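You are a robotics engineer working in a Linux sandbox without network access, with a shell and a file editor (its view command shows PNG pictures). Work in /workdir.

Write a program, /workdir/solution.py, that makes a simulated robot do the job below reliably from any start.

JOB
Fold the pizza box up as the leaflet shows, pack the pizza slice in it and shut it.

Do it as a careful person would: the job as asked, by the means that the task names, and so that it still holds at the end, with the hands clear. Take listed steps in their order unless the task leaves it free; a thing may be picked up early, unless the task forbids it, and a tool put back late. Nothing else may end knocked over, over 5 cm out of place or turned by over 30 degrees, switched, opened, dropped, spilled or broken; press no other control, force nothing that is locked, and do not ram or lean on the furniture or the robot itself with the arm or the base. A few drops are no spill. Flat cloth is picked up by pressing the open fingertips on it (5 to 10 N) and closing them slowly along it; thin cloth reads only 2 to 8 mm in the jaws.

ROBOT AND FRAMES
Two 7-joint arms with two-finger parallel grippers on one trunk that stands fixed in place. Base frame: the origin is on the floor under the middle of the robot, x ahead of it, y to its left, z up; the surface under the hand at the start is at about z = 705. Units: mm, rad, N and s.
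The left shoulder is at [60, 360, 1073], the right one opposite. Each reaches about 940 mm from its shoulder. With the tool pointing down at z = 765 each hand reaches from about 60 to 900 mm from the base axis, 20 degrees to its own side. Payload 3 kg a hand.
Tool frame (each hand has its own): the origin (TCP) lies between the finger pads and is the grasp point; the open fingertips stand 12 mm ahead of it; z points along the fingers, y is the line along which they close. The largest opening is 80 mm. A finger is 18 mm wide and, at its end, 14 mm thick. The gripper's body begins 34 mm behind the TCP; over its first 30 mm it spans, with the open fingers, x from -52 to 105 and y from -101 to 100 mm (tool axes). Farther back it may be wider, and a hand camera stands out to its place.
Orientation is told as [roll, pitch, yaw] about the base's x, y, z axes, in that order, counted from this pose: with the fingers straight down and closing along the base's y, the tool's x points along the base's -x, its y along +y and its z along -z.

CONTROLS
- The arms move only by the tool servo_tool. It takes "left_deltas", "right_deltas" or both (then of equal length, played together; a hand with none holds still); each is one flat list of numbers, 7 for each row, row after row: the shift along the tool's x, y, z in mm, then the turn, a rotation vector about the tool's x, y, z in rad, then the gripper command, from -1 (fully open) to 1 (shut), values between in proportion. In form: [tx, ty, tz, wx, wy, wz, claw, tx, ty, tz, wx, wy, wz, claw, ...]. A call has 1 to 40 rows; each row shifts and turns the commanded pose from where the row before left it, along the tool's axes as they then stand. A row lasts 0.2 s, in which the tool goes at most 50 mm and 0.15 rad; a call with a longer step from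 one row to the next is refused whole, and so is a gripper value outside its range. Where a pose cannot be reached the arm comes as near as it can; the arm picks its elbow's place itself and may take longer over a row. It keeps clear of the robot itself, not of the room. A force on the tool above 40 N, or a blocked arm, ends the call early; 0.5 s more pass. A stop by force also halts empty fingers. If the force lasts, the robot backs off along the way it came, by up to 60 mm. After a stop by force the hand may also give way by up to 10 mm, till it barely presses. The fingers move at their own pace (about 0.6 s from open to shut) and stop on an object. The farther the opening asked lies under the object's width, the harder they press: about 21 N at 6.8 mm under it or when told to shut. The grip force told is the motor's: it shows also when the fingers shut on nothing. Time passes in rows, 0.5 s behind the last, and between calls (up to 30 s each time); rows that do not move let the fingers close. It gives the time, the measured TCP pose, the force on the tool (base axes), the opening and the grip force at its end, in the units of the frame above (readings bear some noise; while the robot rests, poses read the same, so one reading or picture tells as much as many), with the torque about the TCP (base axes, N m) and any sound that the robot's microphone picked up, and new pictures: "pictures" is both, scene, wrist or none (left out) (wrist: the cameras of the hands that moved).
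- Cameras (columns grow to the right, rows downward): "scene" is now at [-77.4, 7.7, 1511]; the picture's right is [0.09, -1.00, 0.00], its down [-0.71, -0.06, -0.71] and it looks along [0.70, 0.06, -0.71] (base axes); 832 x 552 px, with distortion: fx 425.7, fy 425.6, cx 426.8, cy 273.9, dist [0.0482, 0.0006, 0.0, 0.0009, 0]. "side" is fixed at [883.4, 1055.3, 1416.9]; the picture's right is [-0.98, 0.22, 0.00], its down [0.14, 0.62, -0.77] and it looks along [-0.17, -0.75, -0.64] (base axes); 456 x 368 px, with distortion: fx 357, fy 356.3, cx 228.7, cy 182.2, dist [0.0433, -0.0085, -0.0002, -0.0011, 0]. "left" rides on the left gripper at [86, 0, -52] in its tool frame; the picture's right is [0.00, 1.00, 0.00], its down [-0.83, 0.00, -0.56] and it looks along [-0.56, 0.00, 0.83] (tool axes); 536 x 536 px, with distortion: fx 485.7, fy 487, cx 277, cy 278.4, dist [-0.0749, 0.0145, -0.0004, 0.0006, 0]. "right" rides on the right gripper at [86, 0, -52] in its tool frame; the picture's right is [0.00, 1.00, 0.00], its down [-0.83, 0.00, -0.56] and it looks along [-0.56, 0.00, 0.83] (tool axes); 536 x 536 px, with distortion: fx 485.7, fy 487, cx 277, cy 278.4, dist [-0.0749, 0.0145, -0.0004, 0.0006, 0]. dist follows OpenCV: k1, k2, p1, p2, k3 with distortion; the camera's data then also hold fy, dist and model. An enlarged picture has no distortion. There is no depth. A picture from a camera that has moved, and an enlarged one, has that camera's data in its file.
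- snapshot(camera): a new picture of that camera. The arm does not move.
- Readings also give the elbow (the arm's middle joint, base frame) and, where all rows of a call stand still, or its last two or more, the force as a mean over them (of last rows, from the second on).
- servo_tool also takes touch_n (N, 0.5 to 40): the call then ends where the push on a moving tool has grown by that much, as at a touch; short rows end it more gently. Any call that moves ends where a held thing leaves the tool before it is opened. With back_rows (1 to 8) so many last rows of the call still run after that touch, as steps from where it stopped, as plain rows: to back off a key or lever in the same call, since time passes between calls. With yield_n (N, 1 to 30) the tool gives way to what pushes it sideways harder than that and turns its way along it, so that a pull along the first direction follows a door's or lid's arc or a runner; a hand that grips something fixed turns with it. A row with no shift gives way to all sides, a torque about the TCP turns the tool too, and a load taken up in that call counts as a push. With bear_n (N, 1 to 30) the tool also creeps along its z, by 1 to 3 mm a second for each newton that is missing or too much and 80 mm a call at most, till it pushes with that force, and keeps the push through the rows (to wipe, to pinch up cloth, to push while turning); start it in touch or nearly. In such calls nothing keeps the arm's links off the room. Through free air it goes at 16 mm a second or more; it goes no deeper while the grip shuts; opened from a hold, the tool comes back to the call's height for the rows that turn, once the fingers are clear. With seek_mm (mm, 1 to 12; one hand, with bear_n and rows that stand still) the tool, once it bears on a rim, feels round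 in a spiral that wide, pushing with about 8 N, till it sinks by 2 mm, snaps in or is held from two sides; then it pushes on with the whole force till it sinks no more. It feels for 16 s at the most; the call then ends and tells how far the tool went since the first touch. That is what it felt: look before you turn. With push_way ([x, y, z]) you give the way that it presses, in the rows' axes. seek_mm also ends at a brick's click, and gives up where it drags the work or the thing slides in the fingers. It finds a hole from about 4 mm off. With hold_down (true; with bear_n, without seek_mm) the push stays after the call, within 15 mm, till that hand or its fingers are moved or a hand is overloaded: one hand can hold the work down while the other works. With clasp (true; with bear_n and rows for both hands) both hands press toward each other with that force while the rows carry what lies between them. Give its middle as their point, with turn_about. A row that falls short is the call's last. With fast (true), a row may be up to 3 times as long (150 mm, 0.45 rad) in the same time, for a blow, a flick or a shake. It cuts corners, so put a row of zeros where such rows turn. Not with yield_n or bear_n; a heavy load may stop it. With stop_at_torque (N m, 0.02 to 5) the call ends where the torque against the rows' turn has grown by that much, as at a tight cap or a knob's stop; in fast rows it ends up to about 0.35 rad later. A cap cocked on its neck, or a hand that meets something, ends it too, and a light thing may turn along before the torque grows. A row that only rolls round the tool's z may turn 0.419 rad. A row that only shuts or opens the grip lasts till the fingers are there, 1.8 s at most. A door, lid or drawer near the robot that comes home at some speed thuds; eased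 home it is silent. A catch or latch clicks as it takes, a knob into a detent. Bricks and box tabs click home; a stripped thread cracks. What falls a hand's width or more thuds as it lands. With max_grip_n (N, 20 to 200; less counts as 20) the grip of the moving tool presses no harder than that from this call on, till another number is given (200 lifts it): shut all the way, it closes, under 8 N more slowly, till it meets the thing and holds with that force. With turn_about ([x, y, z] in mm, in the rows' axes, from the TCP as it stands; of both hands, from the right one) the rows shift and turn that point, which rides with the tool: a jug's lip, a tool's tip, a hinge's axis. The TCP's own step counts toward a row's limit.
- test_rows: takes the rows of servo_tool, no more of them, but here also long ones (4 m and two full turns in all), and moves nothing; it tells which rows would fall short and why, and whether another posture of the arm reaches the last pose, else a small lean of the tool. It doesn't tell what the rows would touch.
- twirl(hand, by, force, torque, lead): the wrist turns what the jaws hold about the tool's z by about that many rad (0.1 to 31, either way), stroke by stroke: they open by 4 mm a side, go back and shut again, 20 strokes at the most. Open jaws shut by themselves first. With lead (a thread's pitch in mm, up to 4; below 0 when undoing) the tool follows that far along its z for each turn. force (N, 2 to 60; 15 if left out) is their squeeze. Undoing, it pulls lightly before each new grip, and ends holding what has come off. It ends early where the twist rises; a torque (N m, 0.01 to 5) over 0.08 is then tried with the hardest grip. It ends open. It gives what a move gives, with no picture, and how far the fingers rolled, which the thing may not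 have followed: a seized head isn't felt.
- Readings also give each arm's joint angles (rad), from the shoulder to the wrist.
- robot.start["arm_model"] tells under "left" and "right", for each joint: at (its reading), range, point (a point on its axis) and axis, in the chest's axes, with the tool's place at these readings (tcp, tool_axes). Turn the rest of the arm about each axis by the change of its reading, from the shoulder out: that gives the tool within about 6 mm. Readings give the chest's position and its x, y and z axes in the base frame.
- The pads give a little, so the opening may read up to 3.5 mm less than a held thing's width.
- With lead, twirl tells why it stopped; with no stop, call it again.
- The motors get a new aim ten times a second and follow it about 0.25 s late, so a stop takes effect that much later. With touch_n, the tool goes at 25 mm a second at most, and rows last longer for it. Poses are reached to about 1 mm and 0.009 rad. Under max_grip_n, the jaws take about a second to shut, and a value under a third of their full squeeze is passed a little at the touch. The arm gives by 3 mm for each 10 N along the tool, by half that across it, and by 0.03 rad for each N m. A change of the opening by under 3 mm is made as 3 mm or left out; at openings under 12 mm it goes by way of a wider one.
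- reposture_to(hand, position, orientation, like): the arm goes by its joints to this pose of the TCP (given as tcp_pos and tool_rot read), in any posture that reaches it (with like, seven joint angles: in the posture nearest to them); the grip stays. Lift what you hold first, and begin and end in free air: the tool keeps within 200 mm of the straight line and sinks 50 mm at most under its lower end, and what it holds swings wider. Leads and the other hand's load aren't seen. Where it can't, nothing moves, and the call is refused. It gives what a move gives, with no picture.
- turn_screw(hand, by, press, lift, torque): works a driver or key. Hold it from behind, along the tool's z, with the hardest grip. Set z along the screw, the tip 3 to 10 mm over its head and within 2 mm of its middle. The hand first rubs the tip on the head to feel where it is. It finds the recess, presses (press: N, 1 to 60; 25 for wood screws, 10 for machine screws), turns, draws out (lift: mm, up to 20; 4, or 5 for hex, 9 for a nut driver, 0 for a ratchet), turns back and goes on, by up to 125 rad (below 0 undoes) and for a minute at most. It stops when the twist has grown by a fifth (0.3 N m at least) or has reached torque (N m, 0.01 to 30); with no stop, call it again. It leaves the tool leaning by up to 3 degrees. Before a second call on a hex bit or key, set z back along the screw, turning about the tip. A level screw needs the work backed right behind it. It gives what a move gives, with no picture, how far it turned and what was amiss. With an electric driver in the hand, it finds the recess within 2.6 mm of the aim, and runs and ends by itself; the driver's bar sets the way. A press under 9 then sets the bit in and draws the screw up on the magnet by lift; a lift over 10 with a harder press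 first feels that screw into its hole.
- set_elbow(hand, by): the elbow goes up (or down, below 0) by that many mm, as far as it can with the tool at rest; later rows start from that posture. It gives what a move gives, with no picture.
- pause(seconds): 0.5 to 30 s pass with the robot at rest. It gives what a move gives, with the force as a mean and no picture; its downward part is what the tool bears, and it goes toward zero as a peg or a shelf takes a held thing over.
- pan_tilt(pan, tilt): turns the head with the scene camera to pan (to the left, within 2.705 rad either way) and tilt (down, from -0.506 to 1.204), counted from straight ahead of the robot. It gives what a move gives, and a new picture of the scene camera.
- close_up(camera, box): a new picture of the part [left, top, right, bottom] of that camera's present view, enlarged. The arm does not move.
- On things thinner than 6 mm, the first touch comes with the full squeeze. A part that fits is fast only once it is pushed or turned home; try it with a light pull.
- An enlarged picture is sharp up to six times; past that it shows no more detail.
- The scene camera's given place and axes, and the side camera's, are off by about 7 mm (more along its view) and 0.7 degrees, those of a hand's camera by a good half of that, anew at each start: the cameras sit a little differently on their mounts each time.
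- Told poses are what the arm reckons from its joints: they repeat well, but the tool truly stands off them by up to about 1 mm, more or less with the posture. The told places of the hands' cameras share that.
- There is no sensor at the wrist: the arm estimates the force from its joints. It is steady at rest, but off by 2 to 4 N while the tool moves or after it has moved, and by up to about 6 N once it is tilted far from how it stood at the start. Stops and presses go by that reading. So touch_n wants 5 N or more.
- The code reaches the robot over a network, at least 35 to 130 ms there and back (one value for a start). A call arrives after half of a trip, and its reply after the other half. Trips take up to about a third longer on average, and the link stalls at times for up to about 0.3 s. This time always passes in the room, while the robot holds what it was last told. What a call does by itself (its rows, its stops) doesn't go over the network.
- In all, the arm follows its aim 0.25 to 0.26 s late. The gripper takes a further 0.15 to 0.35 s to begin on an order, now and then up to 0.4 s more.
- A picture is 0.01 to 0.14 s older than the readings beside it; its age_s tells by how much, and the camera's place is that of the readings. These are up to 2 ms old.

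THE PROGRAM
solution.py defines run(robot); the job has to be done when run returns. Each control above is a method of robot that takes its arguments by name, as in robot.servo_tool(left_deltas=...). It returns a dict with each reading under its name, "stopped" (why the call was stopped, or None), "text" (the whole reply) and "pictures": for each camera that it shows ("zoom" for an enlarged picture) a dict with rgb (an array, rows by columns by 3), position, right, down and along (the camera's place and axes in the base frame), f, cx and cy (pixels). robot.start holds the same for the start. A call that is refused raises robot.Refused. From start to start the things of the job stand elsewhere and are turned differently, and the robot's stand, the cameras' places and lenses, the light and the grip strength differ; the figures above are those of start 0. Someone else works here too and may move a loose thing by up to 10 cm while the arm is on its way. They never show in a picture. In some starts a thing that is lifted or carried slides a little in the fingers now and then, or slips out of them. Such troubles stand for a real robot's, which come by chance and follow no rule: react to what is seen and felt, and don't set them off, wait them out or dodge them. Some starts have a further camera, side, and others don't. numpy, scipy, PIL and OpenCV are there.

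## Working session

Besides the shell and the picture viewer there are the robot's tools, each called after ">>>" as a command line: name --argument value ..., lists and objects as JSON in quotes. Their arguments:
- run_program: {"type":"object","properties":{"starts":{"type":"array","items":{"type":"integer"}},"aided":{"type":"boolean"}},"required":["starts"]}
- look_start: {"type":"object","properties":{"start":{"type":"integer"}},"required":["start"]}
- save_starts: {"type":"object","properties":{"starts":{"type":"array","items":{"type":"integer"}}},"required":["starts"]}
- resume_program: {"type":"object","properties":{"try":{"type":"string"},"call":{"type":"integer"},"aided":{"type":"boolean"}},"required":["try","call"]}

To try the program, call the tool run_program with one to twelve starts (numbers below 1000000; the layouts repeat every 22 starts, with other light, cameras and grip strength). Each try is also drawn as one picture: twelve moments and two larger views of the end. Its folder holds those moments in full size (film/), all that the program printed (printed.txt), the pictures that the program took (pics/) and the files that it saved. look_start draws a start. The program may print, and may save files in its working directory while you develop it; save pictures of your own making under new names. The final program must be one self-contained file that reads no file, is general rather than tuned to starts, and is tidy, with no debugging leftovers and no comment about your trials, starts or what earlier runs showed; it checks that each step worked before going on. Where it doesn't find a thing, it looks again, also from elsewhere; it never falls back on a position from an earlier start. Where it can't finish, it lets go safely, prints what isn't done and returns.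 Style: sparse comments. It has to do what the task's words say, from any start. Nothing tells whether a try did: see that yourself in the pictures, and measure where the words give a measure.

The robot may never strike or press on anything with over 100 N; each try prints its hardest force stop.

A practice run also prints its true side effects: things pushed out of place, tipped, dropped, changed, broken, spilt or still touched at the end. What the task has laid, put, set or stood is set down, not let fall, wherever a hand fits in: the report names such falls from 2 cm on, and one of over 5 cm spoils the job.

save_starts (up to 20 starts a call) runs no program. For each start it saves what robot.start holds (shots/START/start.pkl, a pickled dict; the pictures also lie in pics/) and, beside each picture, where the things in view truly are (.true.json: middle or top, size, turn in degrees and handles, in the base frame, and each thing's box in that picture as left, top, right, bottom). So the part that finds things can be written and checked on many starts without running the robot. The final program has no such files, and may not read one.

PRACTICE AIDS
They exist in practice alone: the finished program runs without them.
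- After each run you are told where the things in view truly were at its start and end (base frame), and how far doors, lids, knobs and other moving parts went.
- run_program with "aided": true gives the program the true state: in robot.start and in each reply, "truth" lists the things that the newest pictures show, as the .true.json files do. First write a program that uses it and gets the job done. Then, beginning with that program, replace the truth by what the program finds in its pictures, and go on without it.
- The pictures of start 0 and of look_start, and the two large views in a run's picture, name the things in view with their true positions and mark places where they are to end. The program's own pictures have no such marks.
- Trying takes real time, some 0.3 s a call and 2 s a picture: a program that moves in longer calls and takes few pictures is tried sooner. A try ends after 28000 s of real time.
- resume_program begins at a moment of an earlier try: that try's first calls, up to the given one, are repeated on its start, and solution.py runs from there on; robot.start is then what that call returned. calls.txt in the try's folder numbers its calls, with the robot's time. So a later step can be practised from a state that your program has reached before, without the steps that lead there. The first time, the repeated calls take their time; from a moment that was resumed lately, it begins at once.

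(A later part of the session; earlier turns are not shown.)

```bash
cd /workdir; sed -n 420,640p src/d_job.py; cat src/dbg.py
```

```text
        self.pinch('left', at(start), 30)
        self.move('left', *map(at, np.linspace(start, 60, 13)))
        self.pause(5)
        self.folds.update(back=17, lid=6)
        self.move('left', *map(at, np.linspace(60, 24, 5)))
        self.let_go('left', 30)

    def raise_back(self):
        self.swivel.update(left=20, right=50)
        self.go(*AT_LID)
        self.hold(ON_WALL, 18)
        self.go(*FROM_BEHIND)
        self.watch()
        if self.folds['back'] < 10:
            self.hoist_lid()
            self.expect('back', AT_BACK, 10)

        def at(slope, out=0, step=8):
            R = ori(-90, 0, np.interp(slope, (20, 85), (30, 20)))
            return self.behind_lid(86, slope, out, R, vec(-11, 0, 0), step)

        start = max(self.lid_slope() - 10, 10)
        self.swing('left', at(start, 50), 240)
        self.move('left', at(start, 50, 25), at(start, 12, 12), *map(at, np.linspace(start, 91, 13)))
        self.pause(6)
        self.folds.update(back=36, lid=8)
        self.move('left', *[at(slope, step=15) for slope in np.linspace(91, 38, 5)], at(36, 40, 40))
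        self.expect('back', AT_BACK, 24)

    # ------------------------------------------------------------ packing and shutting

    def packed(self):
        piece = find_slice(self.see(AT_TRAY), 3)
        if piece is None:
            return False
        B, o = frame(self.pose)
        corners = (on_table(piece, vec((-51, 0, 0), (51, 25, 0), (51, -25, 0))) - o) @ B
        return bool((np.abs(corners[:, :2]) < 74).all())

    def slice_floor(self, piece):
        return PLATE_FLOOR if np.linalg.norm(piece[:2] - self.plate) < 60 else 0

    def seek_slice(self):
        for dx, dy, distance in ((0, 0, 340), (-60, 0, 460), (-60, -110, 440), (-60, 110, 440)):
            view = self.look('right', 0, 0, 12, distance, pose=(*self.plate + (dx, dy), 0))
            piece = find_slice(view, PLATE_FLOOR)
            if piece is not None:
                plate = find_plate(view, piece)
                self.plate = self.plate if plate is None else plate
                return piece
        raise Trouble('the slice is not to be seen')

    def take_slice(self):
        """Close softly on the slice, once it has been seen to lie still under the hand."""
        piece = self.seek_slice()
        for _ in range(4):
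            floor, facing = self.slice_floor(piece), 0 if cos(piece[2]) > -0.2 else 180
            grip = self.at(vec(8, 0, floor + 28.5), ori(facing), TCP, piece, gap=SLICE_WIDTH + 16)
            self.swing('right', grip.but(up=70), 100)
            seen = find_slice(self.view('right'), floor)
            if seen is not None and close(seen, piece, 3, 3):
                break
            piece = self.seek_slice() if seen is None else seen
        else:
            raise Trouble('the slice does not lie still')
        self.move('right', grip.but(step=20), max_grip_n=20)
        self.move('right', grip.but(gap=SLICE_WIDTH + 7))
        self.move('right', grip.but(gap=SLICE_WIDTH - 4.5), may_slip=True)
        if not self.holds_slice():
            raise Trouble('the jaws closed beside the slice')
        return grip.but(gap=None), facing

    def holds_slice(self):
        """The grip force flickers on a soft thing, so it is read more than once."""
        for _ in range(3):
            self.pause(0.6)
            if self.now['right_gripper_force'] > 0.8:
                return True
        return False

    def carry(self, *way):
        for aim in way:
            for _ in range(5):
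                self.move('right', aim, may_slip=True)
                if not self.now['stopped']:
                    break
                if not self.holds_slice():
                    raise Trouble('the slice has slipped out of the jaws')

    def set_down(self, place):
        self.carry(place.but(up=10, step=15), place.but(step=4))
        self.move('right', place.but(gap=SLICE_WIDTH + 11), may_slip=True)
        self.move('right', *[place.but(gap=SLICE_WIDTH + 11)] * 2, place.but(up=90, step=20))

    def pack(self):
        self.holding = None
        self.swivel['right'] = 30
        self.go(*FROM_BEHIND)
        if self.packed():
            return
        grip, facing = self.take_slice()
        place = self.at(vec(8 * cos(facing), 3, 32), ori(facing), TCP)
        try:
            self.carry(grip.but(up=20, step=7), grip.but(up=80, step=15), place.but(up=82, step=20))
            self.watch()
        except Trouble:
            if self.holds_slice():
                self.carry(self.aim['right'].at_least(115), grip.but(up=80, step=20))
                self.set_down(grip)
            raise
        self.set_down(place)
        if not self.packed():
            raise Trouble('the slice is not in the box')

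    def shut(self):
        self.hold(ON_WALL, 18)
        self.watch()

        def behind(slope, out=0, step=8):
            R = ori(0, 0, np.interp(slope, (40, 85), (42, 36)))
            return self.behind_lid(0, slope, out, R, vec(0, -57, 0), step)

        def on_lid(lid, r):
            (Q, t), R = placed('lid', {'back': 90, 'lid': lid}), ori(0, 0, 37)
            point = Q @ vec(0, 133 + r, -7 * abs(R[:, 1] @ Q[:, 2])) + t
            return self.at(point, R, vec(0, -47, 12), step=4)

        def astride(lid, step=40):
            """One fingertip behind the back wall, the other on the lid."""
            return self.at(vec(0, 76.3, 48), ori(0, 0, 10 + 0.94 * (90 - lid)), vec(0, 40, 11.5), step=step)

        def on_flap(lid, flap, r, off=0, step=40):
            (Q, t), R = placed('flap', {'back': 90, 'lid': lid, 'flap': flap}), ori(90, 0, -40)
            return self.at(Q @ vec(0, 271 + r, -off - 8 * abs(R[:, 0] @ Q[:, 2])) + t, R, gap=0, step=step)

        start = self.lid_slope() - 13
        self.swing('left', behind(start, 40), 240)
        self.move('left', behind(start, 15, 25), *map(behind, np.linspace(start, 85, 7)))
        self.move('left', *[on_lid(*x) for x in ((0, 110), (15, 90), (30, 79), (43, 79))])
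        self.holding = None
        self.move('right', self.at(vec(86, -74, 76), ori(90, 0, -28), step=5),
                  self.at(vec(86, -125, 100), ori(90, 0, -35), step=15),
                  self.at(vec(0, -135, 140), ori(90, 0, -40), gap=0, step=20))
        self.sync('right')
        self.move('left', on_lid(52, 79), astride(61, 4))
        self.move('right', on_flap(61, 52, 35, 10, 15),
                  *[on_flap(61, flap, 35, step=4) for flap in np.linspace(52, 116, 8)])
        for lid, flap, r in ((65, 115, 33), (68, 114, 29), (72, 109, 22), (75, 105, 16)):
            self.play({'left': [astride(lid)] * 2, 'right': [on_flap(lid, flap, r)] * 2})
        self.move('right', on_flap(75, 105, 16, 20, 5), self.at(vec(0, -130, 130), ori(90, 0, -30), step=20))
        self.move('left', *map(astride, np.linspace(75, 91, 9)))
        self.pause(8)
        self.folds.update(back=88, lid=92, flap=88, near_wing=90, far_wing=90)
        last = self.aim['left']
        away = frame(self.pose)[0] @ V
        self.move('left', Aim(last.place + 4 * away + 15 * Z, last.axes, step=3),
                  Aim(last.place + 10 * away + 120 * Z, last.axes, step=20))
        self.go(*FROM_FRONT)
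        self.pause(3)
        self.expect('lid', FROM_BEHIND, 86)

    # ------------------------------------------------------------ when a step fails

    def free_hands(self):
        """Let go of what is pinched and lift both hands clear."""
        self.holding = None
        for hand in HANDS:
            self.sync(hand)
            if self.now[hand + '_gripper_force'] > 1 and self.gap(hand) > 1:
                self.move(hand, self.aim[hand].but(gap=min(self.gap(hand) + 14, OPEN)), may_slip=True)
        self.play({hand: [self.aim[hand].but(up=30, step=8), self.aim[hand].but(up=30).at_least(250)]
                   for hand in HANDS}, may_slip=True)
        self.strained.update(HANDS)

    def recover(self):
        self.free_hands()
        if self.last_look:
            self.go(*FROM_FRONT)
            self.go(*FROM_BEHIND)
            lookout, limits = self.last_look
            self.see(lookout, **limits)
        if self.folds['front'] == 90 and not close(self.pose, lid_place(self.plate, self.edge), 30, 10):
            self.place_tray()


def attempt(job, step, tries=4):
    for i in range(tries):
        try:
            if i:
                job.recover()
            step()
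            return True
        except (Trouble, job.robot.Refused) as trouble:
            print(f'  {trouble}')
    return False


def run(robot):
    job = Job(robot)
    steps = job.steps()
    for i, (name, step) in enumerate(steps):
        if not attempt(job, step):
            try:
                job.free_hands()
            except (Trouble, robot.Refused) as trouble:
                print(f'  {trouble}')
            print('Not done:', '; '.join(name for name, _ in steps[i:]))
            return
    print('The box is folded, packed and shut.')


# ================================================================ test only
import pickle, sys
np.set_printoptions(suppress=True)
TRUE={'left side':'near','right side':'far','left front ear':'near_front','left back ear':'near_back','right front ear':'far_front','right back ear':'far_back','front wall':'front','wall top':'top','inner wall':'inner','back wall':'back','lid':'lid','lid flap':'flap','left lid wing':'near_wing','right lid wing':'far_wing'}
OPT=dict(last=99,fix=False,trace=(9,16),state=None)
def true_state(r):
    T={t['name']:t for t in r.get('truth') or []}; a={TRUE[n[10:]]:t['now'] for n,t in T.items() if n[10:] in TRUE and 'now' in t}
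    P=[(vec(*PANELS[TRUE[n[10:]]][1]),vec(*t['pivot'][:2])) for n,t in T.items() if n[10:] in TRUE and (TRUE[n[10:]] in('near','far','front','back') or (TRUE[n[10:]] in('lid','flap') and abs(a.get('back',99))+abs(a.get('lid',99))<5))]
    pose=None
    if 'pizza box' in T: P.append((vec(0,0),vec(*T['pizza box']['centre'][:2])))
    if len(P)>1:
        X,Y=np.array([p[0] for p in P]),np.array([p[1] for p in P]); x,y=X-X.mean(0),Y-Y.mean(0)
        w=np.degrees(np.arctan2((x[:,0]*y[:,1]-x[:,1]*y[:,0]).sum(),(x*y).sum())); pose=vec(*Y.mean(0)-turn(0,0,w)[:2,:2]@X.mean(0),w)
    return T,a,pose
def f1(x): return ','.join(f'{v:.1f}' for v in x)
class Proxy:
    def __init__(s,r): s.r=r; s.start=r.start; s.Refused=r.Refused; s.n=0; s.log=open('log.txt','w'); s.tr=open('trace.txt','w'); s.trace=False; s.said={}; s.angles={}; s.shot=r.start
    def note(s,*x): print(*x,file=s.tr,flush=True)
    def __getattr__(s,name):
        def call(**k):
            if s.trace and name=='servo_tool': k['pictures']='both'
            r=getattr(s.r,name)(**k); s.n+=1; s.shot=r if name=='snapshot' else s.shot; s.log.write(r['text']+'\n\n'); s.log.flush()
            f=sys._getframe(1); N=[]
            while f:
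                if f.f_code.co_name not in('play','move','<lambda>','attempt','run','<module>','main'): N.append(f.f_code.co_name)
                f=f.f_back
            ex=' | '.join(l for l in r['text'].split('\n') if not l.startswith(('t:','left','right_','right joints','chest','head','stops so')))
            T,a,p=true_state(r); new={n:v for n,v in a.items() if abs(v-s.said.get(n,0))>1.5}; s.said.update(new); s.angles.update(a)
            hs=[h for h in HANDS if h+'_deltas' in k] ; j=s.job
            s.note(s.n,r.get('t',''),name[:4],'<'.join(N[:2]),*[f"{h[0]} tip {f1(frame(j.pose)[0].T@(vec(*r[h+'_tcp_pos'])+Rotation.from_euler('xyz',r[h+'_tool_rot']).as_matrix()@DOWN@TIP-frame(j.pose)[1]))} F {f1(frame(j.pose)[0].T@r[h+'_contact_force'])} g {r[h+'_finger_gap']} {r[h+'_gripper_force']}N" for h in hs],*[f'{n}={v:.0f}' for n,v in new.items()],'' if p is None else '@'+f1(p),'!'+ex[:150] if ex.strip() and name!='snapshot' else '')
            return r
        return call
class Job(Job):
    def __init__(s,robot):
        robot=Proxy(robot); robot.job=s; super().__init__(robot); s.k=0
        if OPT['state']:
            s.__dict__.update(eval(OPT['state'],dict(array=np.array,np=np))); s.holding=globals().get(s.holding or ''); s.strained=set(HANDS); s.last_look=None
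    def steps(s):
        def wrap(i,f):
            def g():
                s.robot.trace=i in OPT['trace']; print(f'[{i}]',end=' '); s.robot.note('STEP',i)
                st={k:getattr(s,k) for k in('pose','mounts','folds','plate','edge','swivel','clicks')}; st['holding']=next((k for k,v in globals().items() if v is s.holding and v is not None),None); st['first']=i
                print(i,s.robot.n,s.now['t'],repr(st).replace('\n',''),file=open('states.txt','a'))
                f()
            return g
        return [(n,wrap(i,f)) for i,(n,f) in enumerate(super().steps())][getattr(s,'first',0):OPT['last']+1]
    def view(s,hand):
        v=super().view(hand); s.k+=1; T,a,p=true_state(s.robot.shot)
        pickle.dump(dict(pic=s.robot.shot['pictures'][hand],hand=hand,mount=s.mounts[hand],pose=s.pose,holding=s.holding and s.holding[0],folds=dict(s.folds),look=s.last_look,T=T,a=a,p=p,by=sys._getframe(2).f_code.co_name,n=s.robot.n),open(f'v{s.robot.n:03d}.pkl','wb'))
        return v
    def off(s,p): return f1([*(frame(p)[0].T[:2,:2]@(s.pose-p)[:2]),s.pose[2]-p[2]]) if p is not None else '?'
    def see(s,lookout,**ranges):
        v=super().see(lookout,**ranges); T,a,p=true_state(s.robot.shot); a=s.robot.angles
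        tr={n:a.get(n,0)+(a.get('inner',0) if n=='top' else 0.7*(a.get('lid',0)-s.folds['lid']) if n=='back' else 0) for n in ranges}
        txt=' '.join(f"{n}={s.folds[n]:.0f}/{tr[n]:.0f}" for n in ranges)+f' ({s.off(p)} q{agreement(v,s.pose,s.folds):.1f})'
        print(txt,end=' '); s.robot.note('  SEE',txt)
        if OPT['fix']:
            for n in ranges:
                if abs(tr[n]-s.folds[n])>8: s.folds[n]=tr[n]
            if p is not None and s.mounts['left'].any() and (np.hypot(*(s.pose-p)[:2])>5 or abs(s.pose[2]-p[2])>2): s.pose=p
        return v
    def watch(s):
        try: super().watch()
        finally: T,a,p=true_state(s.robot.shot); print(f'W({s.off(p)})',end=' '); s.robot.note('  WATCH',s.off(p))
    def survey(s):
        super().survey(); T=true_state(s.robot.shot)[0]; print('edge',round(s.edge),'plate',s.plate.round(),T.get('pizza plate',{}).get('centre'),end=' ')
    def calibrate(s):
        super().calibrate(); print('cal',s.off(true_state(s.robot.shot)[2]),'at',s.pose.round(),end=' '); s.robot.note(s.mounts)
```

```bash
cd /workdir; cat src/a_model.py; cat dev/slices.py; python3 dev/slices.py "053*"
```

```text
"""Fold the pizza box as the leaflet shows, pack the slice in it and shut it.

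Box frame: origin under the middle of the bottom, u across the box (away from the robot),
v toward the lid, z up from the table. Lengths in mm, angles in degrees.
"""
from typing import NamedTuple

import cv2
import numpy as np
from scipy.ndimage import map_coordinates
from scipy.optimize import least_squares
from scipy.spatial.transform import Rotation

TABLE = 705.0
HANDS = ('left', 'right')
OTHER = {'left': 'right', 'right': 'left'}
SHOULDER = {'left': np.array([60.0, 360.0]), 'right': np.array([60.0, -360.0])}
DOWN = np.diag([-1.0, 1.0, -1.0])
U, V, Z = np.eye(3)
PLATE_RADIUS, PLATE_FLOOR = 85, 5
SLICE_TOP, SAUCE_OFFSET, SAUCE_AREA = 30, 5.5, 2060


class Trouble(Exception):
    """A step did not come out as it should."""


def vec(*x):
    return np.array(x, float)


def sin(a):
    return np.sin(np.radians(a))


def cos(a):
    return np.cos(np.radians(a))


def turn(*w):
    return Rotation.from_rotvec(w, degrees=True).as_matrix()


def ori(yaw, lean_u=0, lean_v=0):
    """Fingers down and turned by yaw, then the wrist leaned toward +u and +v."""
    return turn(-lean_v, lean_u, 0) @ turn(0, 0, yaw) @ DOWN


def frame(pose):
    """Axes and origin of a thing that lies on the table at (x, y, yaw)."""
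    return turn(0, 0, pose[2]), vec(pose[0], pose[1], TABLE)


# ---------------------------------------------------------------- the blank

def both_halves(half):
    return half + [(-u, v) for u, v in half[::-1]]


def blank_panels():
    """name: (parent, point on the crease, way from the crease to the free edge, outline)"""
    panels = {
        'base': (None, None, None, both_halves([(76.5, -74.1), (76.5, 74.1)])),
        'front': ('base', (0, -74.1), (0, -1), both_halves([(76.5, -133), (76.5, -74.1)])),
        'top': ('front', (0, -133), (0, -1), both_halves([(73.7, -140), (73.7, -133)])),
        'inner': ('top', (0, -140), (0, -1), both_halves(
            [(22.5, -197.5), (24.5, -200), (54, -200), (56, -197.5), (70, -197.5), (73.7, -140)])),
        'back': ('base', (0, 74.1), (0, 1), both_halves([(76.5, 74.1), (76.5, 133)])),
        'lid': ('back', (0, 133), (0, 1), both_halves([(72, 133), (72, 271)])),
        'flap': ('lid', (0, 271), (0, 1), both_halves([(67, 271), (56, 320.5)]))}
    side = [(76.5, -70.7), (135.8, -70.7), (135.8, 70.7), (76.5, 70.7)]
    ear = [(79, 70.7), (134, 70.7), (134, 111), (124.5, 130.3), (79, 130.3)]
    wing = [(72, 138.5), (80, 140), (90.5, 145.5), (101, 156.5), (112, 173.5), (122.5, 193), (122.5, 244),
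            (72, 264)]
    for name, k in (('near', -1), ('far', 1)):
        panels[name] = ('base', (k * 76.5, 0), (k, 0), [(k * u, v) for u, v in side])
        panels[name + '_wing'] = ('lid', (k * 72, 202), (k, 0), [(k * u, v) for u, v in wing])
        for end, j in (('_front', -1), ('_back', 1)):
            panels[name + end] = (name, (k * 106, j * 70.7), (0, j), [(k * u, j * v) for u, v in ear])
    return panels


PANELS = blank_panels()


def placed(name, folds):
    """Rotation and shift that take a panel from the flat blank to its folded place."""
    parent, hinge, way, _ = PANELS[name]
    if parent is None:
        return np.eye(3), np.zeros(3)
    R, t = placed(parent, folds)
    hinge = vec(*hinge, 1.5)
    Q = turn(*np.cross(vec(*way, 0), Z) * folds.get(name, 0))
    return R @ Q, t + R @ (hinge - Q @ hinge)


def family(names):
    """These panels and all that hang on them."""
    children = [name for name, panel in PANELS.items() if panel[0] in names]
    return set(names) | (family(children) if children else set())
import re,glob,sys
for run in sorted(r for g in sys.argv[1].split(',') for r in glob.glob('/workdir/runs/'+g)):
    L=open(run+'/log.txt').read().split('\n\n'); out=[]; on=False
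    for l in open(run+'/trace.txt'):
        if l.startswith('STEP'): on=l.split()[1]=='15'
        m=re.match(r'(\d+) (\S+) (serv|paus) (take_slice|carry|holds_slice|set_down)',l)
        if on and m:
            b=L[int(m[1])-1]; g=re.search(r'right_finger_gap: (\S+)',b)[1]; f=re.search(r'right_gripper_force: (\S+)',b)[1]; z=float(re.search(r'right_tcp_pos: \[.*, (.*)\]',b)[1])-705
            out.append(f"{m[4][0]}:z{z:.0f} {g}/{f}"+('!' if 'held thing' in b else '')+(' '+re.search(r'heard: .*',b)[0] if 'heard' in b else ''))
    idle=re.findall(r'right_gripper_force: (\S+)','\n'.join(L[10:40])); 
    if out: print(run[14:],'max',max(map(float,idle)),'\n   ',' | '.join(out))
053_start117 max 20.4 
    t:z34 51.8/0.0 | t:z34 42.1/0.1 | t:z34 31.4/6.7 | c:z36 31.6/2.4! | c:z54 30.7/0.0 | c:z113 30.7/0.0 | c:z113 30.7/0.1 | c:z41 30.7/0.0 | c:z32 30.7/0.0 | s:z32 46.8/0.2 | s:z122 46.8/0.2 | t:z33 51.5/0.1 | t:z33 41.9/0.1 | t:z33 31.4/2.5 | c:z54 31.2/1.7 | c:z114 31.2/2.3 | c:z112 31.2/1.7 | c:z42 31.2/1.7 | c:z32 31.2/2.1 | s:z32 46.2/0.0 | s:z122 46.2/0.0
053_start13 max 33.9 
    t:z33 52.3/0.0 | t:z33 41.9/0.1 | t:z33 31.6/2.8 | c:z53 31.6/3.2 | c:z113 31.6/2.7 | c:z114 31.6/3.0 | c:z43 31.6/3.1 | c:z32 31.6/3.4 | s:z32 46.5/0.0 | s:z123 46.5/0.0
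053_start31 max 17.1 
    t:z34 51.5/0.0 | t:z34 42.5/0.0 | t:z34 32.0/4.0 | c:z54 31.6/3.8 | c:z114 31.6/3.4 | c:z114 31.6/3.8 | c:z42 31.6/3.6 | c:z32 31.6/3.6 | s:z32 46.8/0.0 | s:z122 46.8/0.0
053_start44 max 23.5 
    t:z34 51.5/0.0 | t:z34 42.6/0.0 | t:z34 31.5/3.5 | c:z53 31.5/2.6 | c:z105 30.6/0.0! | t:z34 51.1/0.0 | t:z34 42.1/0.0 | t:z34 32.0/2.9 | c:z53 31.7/2.7 | c:z113 31.7/2.8 | c:z113 31.7/3.0 | c:z41 31.7/2.6 | c:z32 32.0/2.8 | s:z30 46.0/0.1 | s:z121 46.0/0.0
053_start5 max 31.2 
    t:z34 52.4/0.0 | t:z34 41.6/0.0 | t:z34 25.2/16.8! | c:z53 31.0/1.8 | c:z114 31.0/1.8 | c:z113 31.0/1.8 | c:z42 31.0/1.9 | c:z32 30.8/0.6 | s:z32 46.8/0.0 | s:z121 46.8/0.1
053_start56 max 21.4 
    t:z33 51.5/0.2 | t:z33 41.5/0.0 | t:z33 27.4/16.9! | c:z53 30.8/0.0 | c:z114 30.8/0.3 | c:z113 30.8/0.1 | c:z42 30.8/0.0 | c:z32 30.8/0.0 | s:z32 46.8/0.0 | s:z121 46.8/0.0 | t:z32 51.7/0.0 | t:z32 41.7/0.0 | t:z32 32.1/3.8 | c:z52 31.8/3.4 | c:z113 31.8/2.8 | c:z111 31.8/3.1 | c:z40 31.8/3.0 | c:z30 31.6/3.0 | s:z30 46.8/0.1 | s:z120 46.8/0.0
053_start61 max 15.2 
    t:z35 51.4/0.1 | t:z34 42.4/0.0 | t:z35 31.9/5.4 | c:z35 27.4/12.7! | c:z53 31.6/2.3 | c:z114 31.6/2.5 | c:z114 31.6/2.4 | c:z42 31.6/2.1 | c:z33 31.8/2.4 | s:z32 46.8/0.1 | s:z122 46.8/0.1
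053_start7 max 19.1 
    t:z34 51.4/0.1 | t:z34 42.5/0.0 | t:z34 28.5/1.4! | c:z53 31.4/2.4 | c:z113 31.4/2.6 | c:z114 31.4/2.2 | c:z42 31.4/3.0 | c:z33 31.4/2.6 | s:z33 46.2/0.0 | s:z122 46.2/0.0
```

```bash
cd /workdir; for s in 5 7 56 13; do echo "=== $s"; n=$(grep -n "STEP 15" runs/053_start$s/trace.txt | head -1 | cut -d: -f1); sed -n "$n,+22p" runs/053_start$s/trace.txt | cut -c1-230; done; ls runs | tr '\n' ' '
```

```text
=== 5
STEP 15
282 709.6 serv swing<go l tip -0.5,227.2,267.4 F -0.7,-1.3,-0.7 g 79.6 0.0N @568.0,132.0,4.6 
283 711.0 serv swing<go r tip 87.9,-64.4,131.1 F -0.9,-0.1,2.3 g 79.6 0.1N @567.6,132.0,4.4 
284 714.5 serv swing<go r tip -69.5,-0.8,293.5 F -1.3,-0.1,0.6 g 79.6 0.1N @567.6,131.9,4.3 
285  snap view<view @567.6,131.9,4.3 
  SEE  (-1.6,-1.3,-0.1 q1.0)
286 716.7 serv swing<go r tip -6.3,-208.0,234.4 F -1.4,0.4,1.7 g 79.6 0.0N @567.7,132.0,4.3 
287 718.0 repo keep_elbow<swing @567.7,132.0,4.3 
288  snap view<view @567.7,132.0,4.3 
289 719.7 serv swing<take_slice r tip 55.9,-213.0,91.6 F -2.1,-0.2,1.9 g 56.4 0.0N @567.6,132.0,4.4 
290  snap view<view @567.6,132.0,4.4 
291 721.2 serv take_slice<pack r tip 56.6,-212.8,22.1 F -1.0,-0.2,1.6 g 52.4 0.0N @567.6,132.0,4.4 
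292 723.3 serv take_slice<pack r tip 56.5,-212.9,22.1 F -0.6,-0.7,1.3 g 41.6 0.0N @567.6,132.0,4.4 
293 724.9 serv take_slice<pack r tip 56.6,-212.8,22.2 F -0.3,-0.3,0.7 g 25.2 16.8N @567.6,132.0,4.4 !stopped in row 1 (right hand): the held thing left the tool; the commanded pose is now the measured one
294 726.1 paus pause<holds_slice @567.6,132.0,4.4 
295 727.2 paus pause<holds_slice @567.6,132.0,4.4 
296 728.4 serv carry<pack r tip 56.2,-213.0,40.8 F -0.7,-0.2,1.4 g 31.0 1.8N @567.6,132.0,4.4 
297 729.8 serv carry<pack r tip 55.9,-213.3,101.7 F -0.3,-0.6,0.7 g 31.0 1.8N @567.6,132.0,4.4 
298 732.7 serv carry<pack r tip 7.8,2.4,100.8 F -0.6,-1.0,0.6 g 31.0 1.8N @567.6,132.0,4.4 
299  snap view<view @567.6,132.0,4.4 
  WATCH -0.9,0.9,0.2
300 734.4 serv carry<set_down r tip 7.4,0.9,29.8 F -1.4,-0.4,0.2 g 31.0 1.9N @567.6,132.0,4.4 
301 735.6 serv carry<set_down r tip 7.6,0.8,19.8 F -0.9,-1.2,2.3 g 30.8 0.6N @567.6,132.0,4.4 
=== 7
STEP 15
321 797.6 serv swing<go l tip -0.3,227.9,267.5 F 0.2,-2.9,-1.8 g 79.9 0.0N @583.0,81.0,4.6 
322 799.2 serv swing<go r tip 84.3,-63.7,130.0 F 1.0,1.6,0.5 g 79.5 0.0N @582.6,81.0,4.4 
323 802.8 serv swing<go r tip -69.3,-0.6,293.0 F -0.9,1.1,-0.4 g 79.5 0.1N @582.6,80.9,4.3 
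324  snap view<view @582.6,80.9,4.3 
  SEE  (-0.3,0.3,0.4 q1.0)
325 805.5 serv swing<go r tip 2.5,-269.2,235.4 F -1.3,1.0,0.6 g 79.5 0.0N @582.7,81.0,4.3 
326 807.0 repo keep_elbow<swing @582.7,81.0,4.3 
327  snap view<view @582.7,81.0,4.3 
328 808.9 serv swing<take_slice r tip 70.5,-272.9,92.1 F 0.9,0.8,-0.2 g 51.4 0.1N @582.7,81.1,4.3 
329  snap view<view @582.7,81.1,4.3 
330 810.5 serv take_slice<pack r tip 71.1,-273.1,21.9 F -0.1,0.9,0.0 g 51.4 0.1N @582.7,81.1,4.3 
331 811.7 serv take_slice<pack r tip 71.0,-273.0,21.9 F 0.1,0.8,-0.2 g 42.5 0.0N @582.7,81.1,4.3 
332 813.8 serv take_slice<pack r tip 71.0,-273.0,22.1 F 0.2,0.9,0.0 g 28.5 1.4N @582.7,81.1,4.3 !stopped in row 1 (right hand): the held thing left the tool; the commanded pose is now the measured one
333 815.0 paus pause<holds_slice @582.7,81.1,4.3 
334 816.3 serv carry<pack r tip 69.5,-274.7,41.2 F 0.6,2.9,-1.5 g 31.4 2.4N @582.7,81.1,4.3 
335 817.7 serv carry<pack r tip 69.8,-274.5,101.4 F -0.8,1.4,-1.8 g 31.4 2.6N @582.7,81.1,4.3 
336 822.0 serv carry<pack r tip 8.3,2.2,102.4 F -0.5,0.2,-0.4 g 31.4 2.2N @582.6,81.0,4.4 
337  snap view<view @582.6,81.0,4.4 
  WATCH -1.1,1.5,-0.3
338 823.9 serv carry<set_down r tip 8.4,1.4,29.9 F -0.0,1.0,-1.0 g 31.4 3.0N @582.6,81.0,4.4 
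339 825.1 serv carry<set_down r tip 8.4,1.3,20.8 F 0.0,0.6,0.2 g 31.4 2.6N @582.6,81.0,4.4 
340 826.3 serv set_down<pack r tip 8.4,1.3,20.8 F 0.1,0.7,0.9 g 46.2 0.0N @582.6,81.0,4.4 
=== 56
STEP 15
369 882.9 serv swing<go l tip -0.4,226.6,266.6 F 0.6,0.0,-0.2 g 80.1 0.1N @561.0,140.8,4.6 
370 884.3 serv swing<go r tip 84.3,-63.9,127.8 F -0.2,0.7,-1.1 g 79.6 0.0N @560.0,141.0,4.5 
371 887.9 serv swing<go r tip -69.3,-0.8,294.4 F 0.2,0.3,-0.8 g 79.6 0.0N @560.3,140.9,4.3 
372  snap view<view @560.3,140.9,4.3 
  SEE  (-0.3,-0.5,0.5 q1.0)
373 890.1 serv swing<go r tip -63.7,-208.5,233.5 F -0.1,1.1,-1.1 g 79.6 0.1N @560.3,141.0,4.3 
374 890.9 repo keep_elbow<swing @560.3,141.0,4.3 
375 892.4 repo keep_elbow<swing @560.3,141.0,4.3 
376  snap view<view @560.3,141.0,4.3 
377 894.3 serv swing<take_slice r tip -9.6,-213.1,91.4 F -2.6,0.4,-2.6 g 51.5 0.1N @560.2,141.0,4.4 
378  snap view<view @560.2,141.0,4.4 
379 895.8 serv take_slice<pack r tip -9.2,-212.9,21.3 F -0.7,1.4,0.1 g 51.5 0.2N @560.0,141.0,4.5 
380 897.6 serv take_slice<pack r tip -9.3,-213.6,21.0 F 0.2,0.9,-1.2 g 41.5 0.0N @560.0,141.0,4.5 
381 899.6 serv take_slice<pack r tip -9.1,-213.7,21.2 F 0.2,0.7,-1.1 g 27.4 16.9N @560.0,141.0,4.5 !stopped in row 1 (right hand): the held thing left the tool; the commanded pose is now the measured one
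382 900.8 paus pause<holds_slice @560.0,141.0,4.5 
383 902.0 serv carry<pack r tip -8.1,-213.9,41.4 F -0.5,-0.2,-2.7 g 30.8 0.0N @560.2,141.0,4.4 
384 903.4 serv carry<pack r tip -8.5,-214.4,101.6 F -2.7,-0.6,-0.1 g 30.8 0.3N @560.2,141.0,4.4 
385 906.3 serv carry<pack r tip 7.5,3.3,101.4 F -0.7,-1.2,0.2 g 30.8 0.1N @560.2,141.0,4.4 
386  snap view<view @560.2,141.0,4.4 
  WATCH 0.5,-1.3,0.3
387 908.1 serv carry<set_down r tip 7.1,3.6,29.5 F -1.4,2.3,0.4 g 30.8 0.0N @560.2,141.0,4.4 
388 909.3 serv carry<set_down r tip 7.0,3.2,19.5 F -0.3,1.3,0.2 g 30.8 0.0N @560.2,141.0,4.4 
=== 13
STEP 15
285 737.1 serv swing<go l tip -0.3,227.6,267.0 F 0.1,0.9,0.5 g 79.6 0.1N @565.0,76.4,5.5 
286 738.7 serv swing<go r tip 83.4,-65.0,130.6 F -2.0,0.5,-1.7 g 79.6 0.1N @564.9,76.4,5.6 
287 742.3 serv swing<go r tip -69.3,0.1,293.7 F -0.4,0.7,0.1 g 79.6 0.0N @565.0,76.3,5.5 
288  snap view<view @565.0,76.3,5.5 
  SEE  (-1.5,-1.6,0.2 q1.0)
289 746.2 serv swing<go r tip -68.2,-353.2,234.9 F 1.3,0.3,0.3 g 79.6 0.1N @565.0,76.4,5.5 
290  snap view<view @565.0,76.4,5.5 
291 748.2 serv swing<take_slice r tip -7.0,-349.1,90.7 F -0.3,0.0,0.3 g 56.3 0.0N @565.0,76.3,5.4 
292 749.7 repo keep_elbow<swing @565.0,76.3,5.4 
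293  snap view<view @565.0,76.3,5.4 
294 751.4 serv take_slice<pack r tip -7.0,-350.1,20.8 F -1.4,2.1,0.0 g 52.3 0.0N @565.0,76.3,5.4 
295 753.6 serv take_slice<pack r tip -7.3,-351.1,20.7 F 0.6,2.8,-0.3 g 41.9 0.1N @565.0,76.3,5.4 
296 755.2 serv take_slice<pack r tip -7.5,-351.1,21.2 F -0.6,2.8,0.1 g 31.6 2.8N @565.0,76.3,5.4 
297 756.4 paus pause<holds_slice @565.0,76.3,5.4 
298 757.6 serv carry<pack r tip -7.0,-351.3,41.1 F -0.5,1.5,-0.4 g 31.6 3.2N @565.0,76.3,5.4 
299 759.1 serv carry<pack r tip -6.7,-351.9,101.0 F 0.4,-0.0,-1.3 g 31.6 2.7N @565.0,76.3,5.4 
300 763.5 serv carry<pack r tip 8.0,2.5,102.0 F -1.1,-0.6,-0.4 g 31.6 3.0N @565.0,76.4,5.5 
301  snap view<view @565.0,76.4,5.5 
  WATCH -0.7,0.4,-0.5
302 765.3 serv carry<set_down r tip 8.1,0.4,30.6 F -0.6,0.5,0.0 g 31.6 3.1N @565.0,76.4,5.5 
303 766.6 serv carry<set_down r tip 8.1,0.3,20.1 F -0.6,1.5,1.2 g 31.6 3.4N @565.0,76.4,5.5 
304 767.8 serv set_down<pack r tip 8.1,0.3,20.1 F -0.6,1.4,2.0 g 46.5 0.0N @565.0,76.4,5.5 
003_start0 004_start0 005_start0 006_start20 007_start20 008_start20 009_start20 010_start20 011_start20 012_start20 013_start20 014_start20 015_start20 016_start20 017_start20 018_start20 019_start20 020_start20 021_start20 022_start20 023_start20 024_start20 025_start20 026_start20 027_start20 028_start11 028_start25 028_start3 028_start33 029_start0 030_start0 031_start0 032_start0 033_start0 034_start0 035_start0 036_start0 037_start0 038_start0 039_start0 040_start0 041_start0 042_start0 043_start0 044_start44 044_start47 044_start48 044_start49 044_start50 044_start52 044_start54 044_start56 044_start58 044_start61 044_start62 044_start64 045_start44 048_start44 048_start47 048_start50 048_start56 048_start61 048_start64 049_start44 049_start47 049_start50 049_start56 049_start61 049_start64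 050_start44 050_start50 050_start56 050_start58 050_start61 050_start64 051_start141 051_start142 051_start143 051_start61 051_start83 052_start142 052_start61 053_start10 053_start117 053_start13 053_start31 053_start44 053_start5 053_start56 053_start61 053_start7 053_start8 
```

```bash
cd /workdir; ls runs/053_start5; cat runs/053_start5/printed.txt | tail -30; ls dev
```

```text
calls.txt
film
film.png
log.txt
pics
printed.txt
solution.py
states.txt
trace.txt
v001.pkl
v003.pkl
v005.pkl
v021.pkl
v025.pkl
v027.pkl
v031.pkl
v033.pkl
v035.pkl
v037.pkl
v041.pkl
v057.pkl
v066.pkl
v081.pkl
v090.pkl
v129.pkl
v143.pkl
v150.pkl
v178.pkl
v180.pkl
v187.pkl
v189.pkl
v193.pkl
v208.pkl
v216.pkl
v229.pkl
v236.pkl
v249.pkl
v256.pkl
v265.pkl
v274.pkl
v281.pkl
v285.pkl
v288.pkl
v290.pkl
v299.pkl
v306.pkl
v312.pkl
v332.pkl
[0] edge 429 plate [632. -78.] [635.0, -77.0, 714.0] [1]  (-4.5,3.8,-0.0 q1.0)  (-6.4,1.5,-0.1 q0.5) cal 0.1,-0.9,-0.1 at [528. 226.   1.] W(-0.1,-0.8,-0.3) [2] near=34/35 (-0.7,-0.4,-0.1 q1.0)  (-0.4,-0.8,-0.3 q1.0) [3] far=34/35 (0.2,-0.2,-0.6 q0.9)  (-0.0,-0.8,-0.4 q0.9) [4] [5] [6] [7] [8]  (-1.2,-0.7,-0.0 q1.0) top=34/31 (-1.2,-1.5,-0.3 q0.9)  (-1.5,-1.9,-0.4 q0.9) [9] [10]  (-0.4,-1.3,-0.4 q1.0) W(-0.2,-0.9,-0.4)  (-0.3,-1.7,-0.4 q1.0)  (-1.2,1.4,-0.4 q1.0) W(-1.2,0.9,-0.4) [11] near_wing=34/37 (-1.6,0.9,-0.4 q1.0) near_wing=96/95 (-1.2,1.0,-0.4 q0.9) [12] far_wing=34/37 (-1.4,0.9,-0.4 q1.0) far_wing=96/96 (-1.5,1.1,-0.4 q0.9) [13] flap=34/38 (-3.0,-0.6,-0.8 q1.0) flap=69/68 (-1.1,0.5,-0.1 q1.0) [14] W(0.1,-1.5,-0.3) back=17/18 (-3.1,-1.2,-0.5 q0.9) back=34/34 (-3.2,-0.6,-0.4 q0.9) [15]  (-1.6,-1.3,-0.1 q1.0) W(-0.9,0.9,0.2)  (-1.5,-1.7,-0.0 q1.0) [16] W(-1.2,3.3,0.4) lid=92/92 (-1.3,4.7,-0.2 q1.0) The box is folded, packed and shut.
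b_vision_old.py
bench.py
bench2.py
bench3.py
blank.png
boxm.py
crop.py
e1.py
e10.py
e11.py
e12.py
e13.py
e14.py
e15.py
e16.py
e17.py
e18.py
e19.py
e2.py
e3.py
e4.py
e5.py
e6.py
e7.py
e8.py
e9.py
grip.png
kin.py
leaf.png
lib.py
mk
mock.py
mock2.py
mont.py
nul.py
ortho.png
ortho_raw.png
ov.py
ov0.png
ov1.png
ov2.py
piv.py
prys.py
rep.py
slices.py
steps.py
steps_ok043.py
summ.py
swv.py
tv1.py
tv2.py
tv3.py
tv4.py
tv5.py
util.py
```

```bash
cd /workdir; for r in 052_start142 052_start61; do echo == $r; cat runs/$r/printed.txt | cut -c1-400 | tail -40; done; tail -50 runs/052_start61/solution.py
```

```text
== 052_start142
== 052_start61

def attempt(job, step, tries=4):
    for i in range(tries):
        try:
            if i:
                job.recover()
            step()
            return True
        except (Trouble, job.robot.Refused) as trouble:
            print(f'  {trouble}')
    return False


def run(robot):
    job = Job(robot)
    steps = job.steps()
    for i, (name, step) in enumerate(steps):
        if not attempt(job, step):
            try:
                job.free_hands()
            except (Trouble, robot.Refused) as trouble:
                print(f'  {trouble}')
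            print('Not done:', '; '.join(name for name, _ in steps[i:]))
            return
    print('The box is folded, packed and shut.')

def run(robot):
    job = Job(robot)
    T={t['name']:t for t in robot.start['truth']}
    job.pose=MIDDLE
    job.plate=vec(*T['pizza plate']['centre'][:2]) if 'pizza plate' in T else vec(640,-170)
    job.swing('left',job.aim['left']._replace(place=vec(450,480,1000)))
    piece=job.seek_slice()
    for k in range(2):
        grip = job.at(vec(8, 0, 35), ori(0), TCP, piece, gap=SLICE_WIDTH + 16)
        job.swing('right', grip.but(up=70), 100)
        piece=find_slice(job.view('right'),5)
    job.move('right', grip.but(step=20), max_grip_n=20)
    f=open('grip.txt','w')
    def rd(r): return f"{r['right_finger_gap']}/{r['right_gripper_force']}"
    for k,(d,mode) in enumerate(((0,'m'),(1,'m'),(2,'m'),(2,'s'),(3,'m'),(3,'s'),(1,'m'),(4,'m'),(5,'m'),(5,'s'),(2,'m'),(1,'m'))):
        job.move('right', grip.but(gap=SLICE_WIDTH + 7)); t0=job.now['t']; o=[rd(job.now)]
        job.move('right', grip.but(up=0.4*(mode=='m'),gap=SLICE_WIDTH - d),may_slip=True)
        o+=[f"[{job.now['t']-t0:.1f}{'!' if job.now['stopped'] else ''}]",rd(job.now)]
        for i in range(5):
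            r=robot.snapshot(camera='right') if i<3 else robot.pause(seconds=0.5)
            if 'right_finger_gap' in r: o.append(rd(r))
        print(d,mode,*o,f"{r['t']-t0:.1f}",file=f,flush=True)
    job.move('right', grip.but(gap=SLICE_WIDTH + 11))
    job.move('right', grip.but(up=80))
```

```bash
cd /workdir; for r in 037_start0 038_start0 039_start0 040_start0 041_start0; do echo == $r; cat runs/$r/printed.txt | cut -c1-200 | grep -i -E "slice|grip|gap|ask" | head -30; done
```

```text
== 037_start0
   gap 2.9 [ 1.6 -1.6 -0.9]
[40] at slice: 
32.5 1.4 [-0.31465092  0.93327102 -2.3       ] {'name': 'pizza slice', 'centre': [684.0, -126.0, 783.0], 'size': [50.0, 103.0, 33.0], 'yaw': -88.0, 'tilt': 0, 'foot_top_z': [766.0, 799.0]}
== 038_start0
{'name': 'pizza slice', 'centre': [682.0, -126.0, 726.0], 'size': [50.0, 103.0, 33.0], 'yaw': -87.0, 'tilt': 0, 'foot_top_z': [710.0, 743.0]}
== 039_start0
{'name': 'pizza slice', 'centre': [683.0, -126.0, 726.0], 'size': [50.0, 103.0, 33.0], 'yaw': -87.0, 'tilt': 0, 'foot_top_z': [710.0, 743.0]}
== 040_start0
{'name': 'pizza slice', 'centre': [682.0, -126.0, 726.0], 'size': [50.0, 103.0, 33.0], 'yaw': -87.0, 'tilt': 0, 'foot_top_z': [710.0, 743.0]}
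== 041_start0
   gap 2.9 [ 1.5 -0.9 -0.8]
   grip 32.1 4.4
{'name': 'pizza slice', 'centre': [578.0, 84.0, 724.0], 'size': [50.0, 103.0, 33.0], 'yaw': -85.0, 'tilt': 0, 'foot_top_z': [708.0, 741.0]}
```

```bash
cd /workdir; cat runs/052_start142/grip.txt; echo; cat runs/052_start61/grip.txt; for r in 037_start0 038_start0 039_start0 040_start0; do echo == $r; tail -25 runs/$r/printed.txt | cut -c1-160; done
```

```text
0 m 42.1/0.1 [1.1] 35.2/0.4 35.2/0.2 35.2/0.3 3.8
1 m 42.1/0.0 [1.3] 34.0/0.5 34.0/0.1 34.0/0.9 4.0
2 m 42.1/0.1 [1.1] 33.4/0.7 33.4/0.9 33.4/1.1 3.8
2 s 42.3/0.1 [1.0] 32.4/3.2 31.7/2.0 31.7/2.2 3.8
3 m 41.9/0.0 [1.1] 31.5/19.2 32.4/1.8 32.4/2.0 3.9
3 s 42.6/0.1 [2.0] 32.4/2.7 32.2/2.1 32.2/2.2 4.7
1 m 42.3/0.0 [1.0] 34.3/0.0 34.3/0.0 34.3/0.0 3.7
4 m 42.3/0.0 [1.2] 32.2/2.9 31.7/2.6 31.7/1.8 3.9
5 m 42.8/0.1 [1.2] 31.3/4.6 30.8/3.9 30.8/3.1 4.0
5 s 41.9/0.1 [1.0] 31.1/6.1 30.8/1.2 31.1/2.4 3.8
2 m 42.1/0.0 [1.1] 33.4/0.5 33.4/0.8 33.4/0.0 3.8
1 m 42.3/0.1 [1.2] 34.3/0.1 34.3/0.1 34.3/0.1 3.9

0 m 42.0/0.0 [0.9] 34.9/0.1 34.9/0.2 34.9/0.0 3.2
1 m 42.0/0.1 [0.9] 34.4/0.8 34.2/0.4 34.2/0.9 3.3
2 m 42.1/0.1 [1.2] 33.8/0.7 33.6/0.8 33.6/0.6 3.5
2 s 42.6/0.1 [1.2!] 28.9/10.1 33.4/0.5 33.4/0.5 3.5
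3 m 42.4/0.0 [1.4!] 31.9/2.2 31.9/1.7 31.9/2.0 3.7
3 s 41.9/0.1 [1.1] 32.7/1.6 32.5/1.7 32.5/1.2 3.5
1 m 42.6/0.1 [1.1] 34.6/0.1 34.6/0.0 34.6/0.1 3.4
4 m 42.6/0.0 [1.0] 31.5/6.4 31.2/0.1 31.9/1.4 3.3
5 m 42.0/0.0 [1.2] 31.0/3.8 30.6/3.4 30.6/2.2 3.4
5 s 42.6/0.0 [0.9] 31.0/3.9 26.8/11.8 30.8/1.7 3.3
2 m 41.9/0.0 [1.1] 33.1/0.5 33.0/0.2 33.0/0.7 3.4
1 m 42.0/0.1 [1.0] 34.0/0.0 34.0/0.0 34.0/0.0 3.3
== 037_start0
[0] x: far=89 far_back=81 far_wing=95 flap=103 front=90 inner=89 near=89 near_back=81 near_wing=95 top=90 @578,81,5
[8] hold:  @577,80,5
   gap 2.9 [ 1.6 -1.6 -0.9]
   hoisted [ 1.   1.7 -1.3] back=37 far_back=85 lid=12 near_back=85 @578,81,6 tilt2
[21] hoist: back=11 far_back=81 lid=2 near_back=81 @578,82,6
   back [ 0.8  0.9 -1. ] back=75 far_back=88 lid=24 near_back=88 @579,81,5
[34] back: back=34 far_back=84 lid=9 near_back=84 @579,81,5
[40] at slice: 
44 43.5 0.0
41 40.5 0.1
38 37.6 0.1
35 34.9 0.9
  ! 634.0 stopped in row 4 (right hand): the held thing left the tool; the commanded pose is now the measured one
32 28.1 12.4
32.5 1.4 [-0.31465092  0.93327102 -2.3       ] {'name': 'pizza slice', 'centre': [684.0, -126.0, 783.0], 'size': [50.0, 103.0, 33.0], 'yaw': -88.0, 'tilt': 0, '
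== 038_start0
35 35.5/0.1 35.5/0.0 35.5/0.0 35.5/0.1
34 34.0/1.1 33.8/1.0 33.8/0.5 33.8/0.4
33 33.6/1.9 33.6/1.4 33.6/2.0 33.6/1.1
  ! 648.0 stopped in row 1 (right hand): the held thing left the tool; the commanded pose is now the measured one
32 31.9/5.9 31.9/0.8 32.3/1.8 32.3/1.8
  ! 653.3 stopped in row 2 (right hand): the held thing left the tool; the commanded pose is now the measured one
31 31.9/4.6 31.5/1.5 31.7/2.6 31.7/2.5
35 34.9/0.5 34.9/1.0 34.9/0.2 34.9/0.5
0 24.6/19.6 22.1/18.4 21.6/18.4 21.6/19.0
35 34.6/0.1 34.6/0.0 34.6/0.1 34.6/0.1
{'name': 'pizza slice', 'centre': [682.0, -126.0, 726.0], 'size': [50.0, 103.0, 33.0], 'yaw': -87.0, 'tilt': 0, 'foot_top_z': [710.0, 743.0]}
== 039_start0
(array([ -7.,   0., -14.]), 0)
33 33.4/1.4 33.2/1.4 33.2/1.3 33.2/1.1 33.2/1.4 33.2/1.5 (array([ -7.,  -1., -13.]), 0) 33.2/1.6 (array([ -7.,  -1., -13.]), 0)
(array([ -7.,  -1., -13.]), 0)
31.5 32.5/2.9 32.1/2.0 32.1/1.8 32.1/2.3 32.1/1.8 32.1/2.1 (array([ -7.,  -1., -12.]), 0) 32.1/1.7 (array([ -8.,  -1., -12.]), 0)
(array([ -8.,  -1., -14.]), 0)
30 31.5/4.2 31.1/3.0 31.1/3.0 31.1/3.5 31.1/3.1 31.1/3.7 (array([ -7.,  -1., -13.]), 0) 31.1/3.5 (array([ -7.,  -1., -14.]), 0)
(array([ -7.,  -1., -14.]), 0)
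28.5 29.8/5.5 29.8/5.3 29.8/5.4 29.8/5.9 29.8/5.1 29.8/5.7 (array([ -7.,  -0., -14.]), 0) 29.8/5.6 (array([ -8.,  -0., -14.]), 0)
{'name': 'pizza slice', 'centre': [683.0, -126.0, 726.0], 'size': [50.0, 103.0, 33.0], 'yaw': -87.0, 'tilt': 0, 'foot_top_z': [710.0, 743.0]}
== 040_start0
[0] x: far=89 far_back=84 far_front=90 far_wing=94 flap=103 front=90 inner=89 lid=9 near=89 near_back=84 near_wing=93 top=90 @579,81,5
  ! 631.6 stopped in row 4 (right hand): the held thing left the tool; the commanded pose is now the measured one
28.1 15.0
30.9 0.0 [-2.18136074  0.3027628  -0.4       ]
{'name': 'pizza slice', 'centre': [682.0, -126.0, 726.0], 'size': [50.0, 103.0, 33.0], 'yaw': -87.0, 'tilt': 0, 'foot_top_z': [710.0, 743.0]}
[6] packed: back=33 @579,81,5
[12] hold:  @579,81,5
 r tip [  0.8 -78.1  58.9] F [-4.  -2.4 15.1]
   lid 0 [ 0.7 -0.6 -1. ] back=78 far_back=89 lid=18 near_back=89 @579,81,5 tilt1
   lid 15 [ 0.8 -1.1  0.5] back=89 @580,81,5 tilt1
   lid 30 [ 1.5 -0.4  0.8] back=90 lid=30 @580,81,5
   lid 45 [0.6 0.7 0. ] lid=45 @580,81,5 tilt1
   lid 60 [0.9 0.  0.5] lid=60 @580,81,5
   lid 70 [0.9 1.2 0.3] lid=69 @580,81,5
   lid 80 [1.2 0.1 1.1] lid=79 @580,81,5
   lid 88 [ 0.8 -0.1  1.7] lid=87 @580,81,5
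   lid 89 [ 1.3 -2.3 -0.6]  @580,81,5
[46] shut:  @580,81,5
 l tip [ -0.6 -24.2  59.9] F [-1.5  2.9  8.3]
[49] bear: lid=93 @580,81,5
[52] 8: lid=91 @580,81,5
 l tip [ -1.4 -25.9  64.1] F [ 0.8  0.  -0.2]
[55] up: back=83 lid=58 @580,81,5
```

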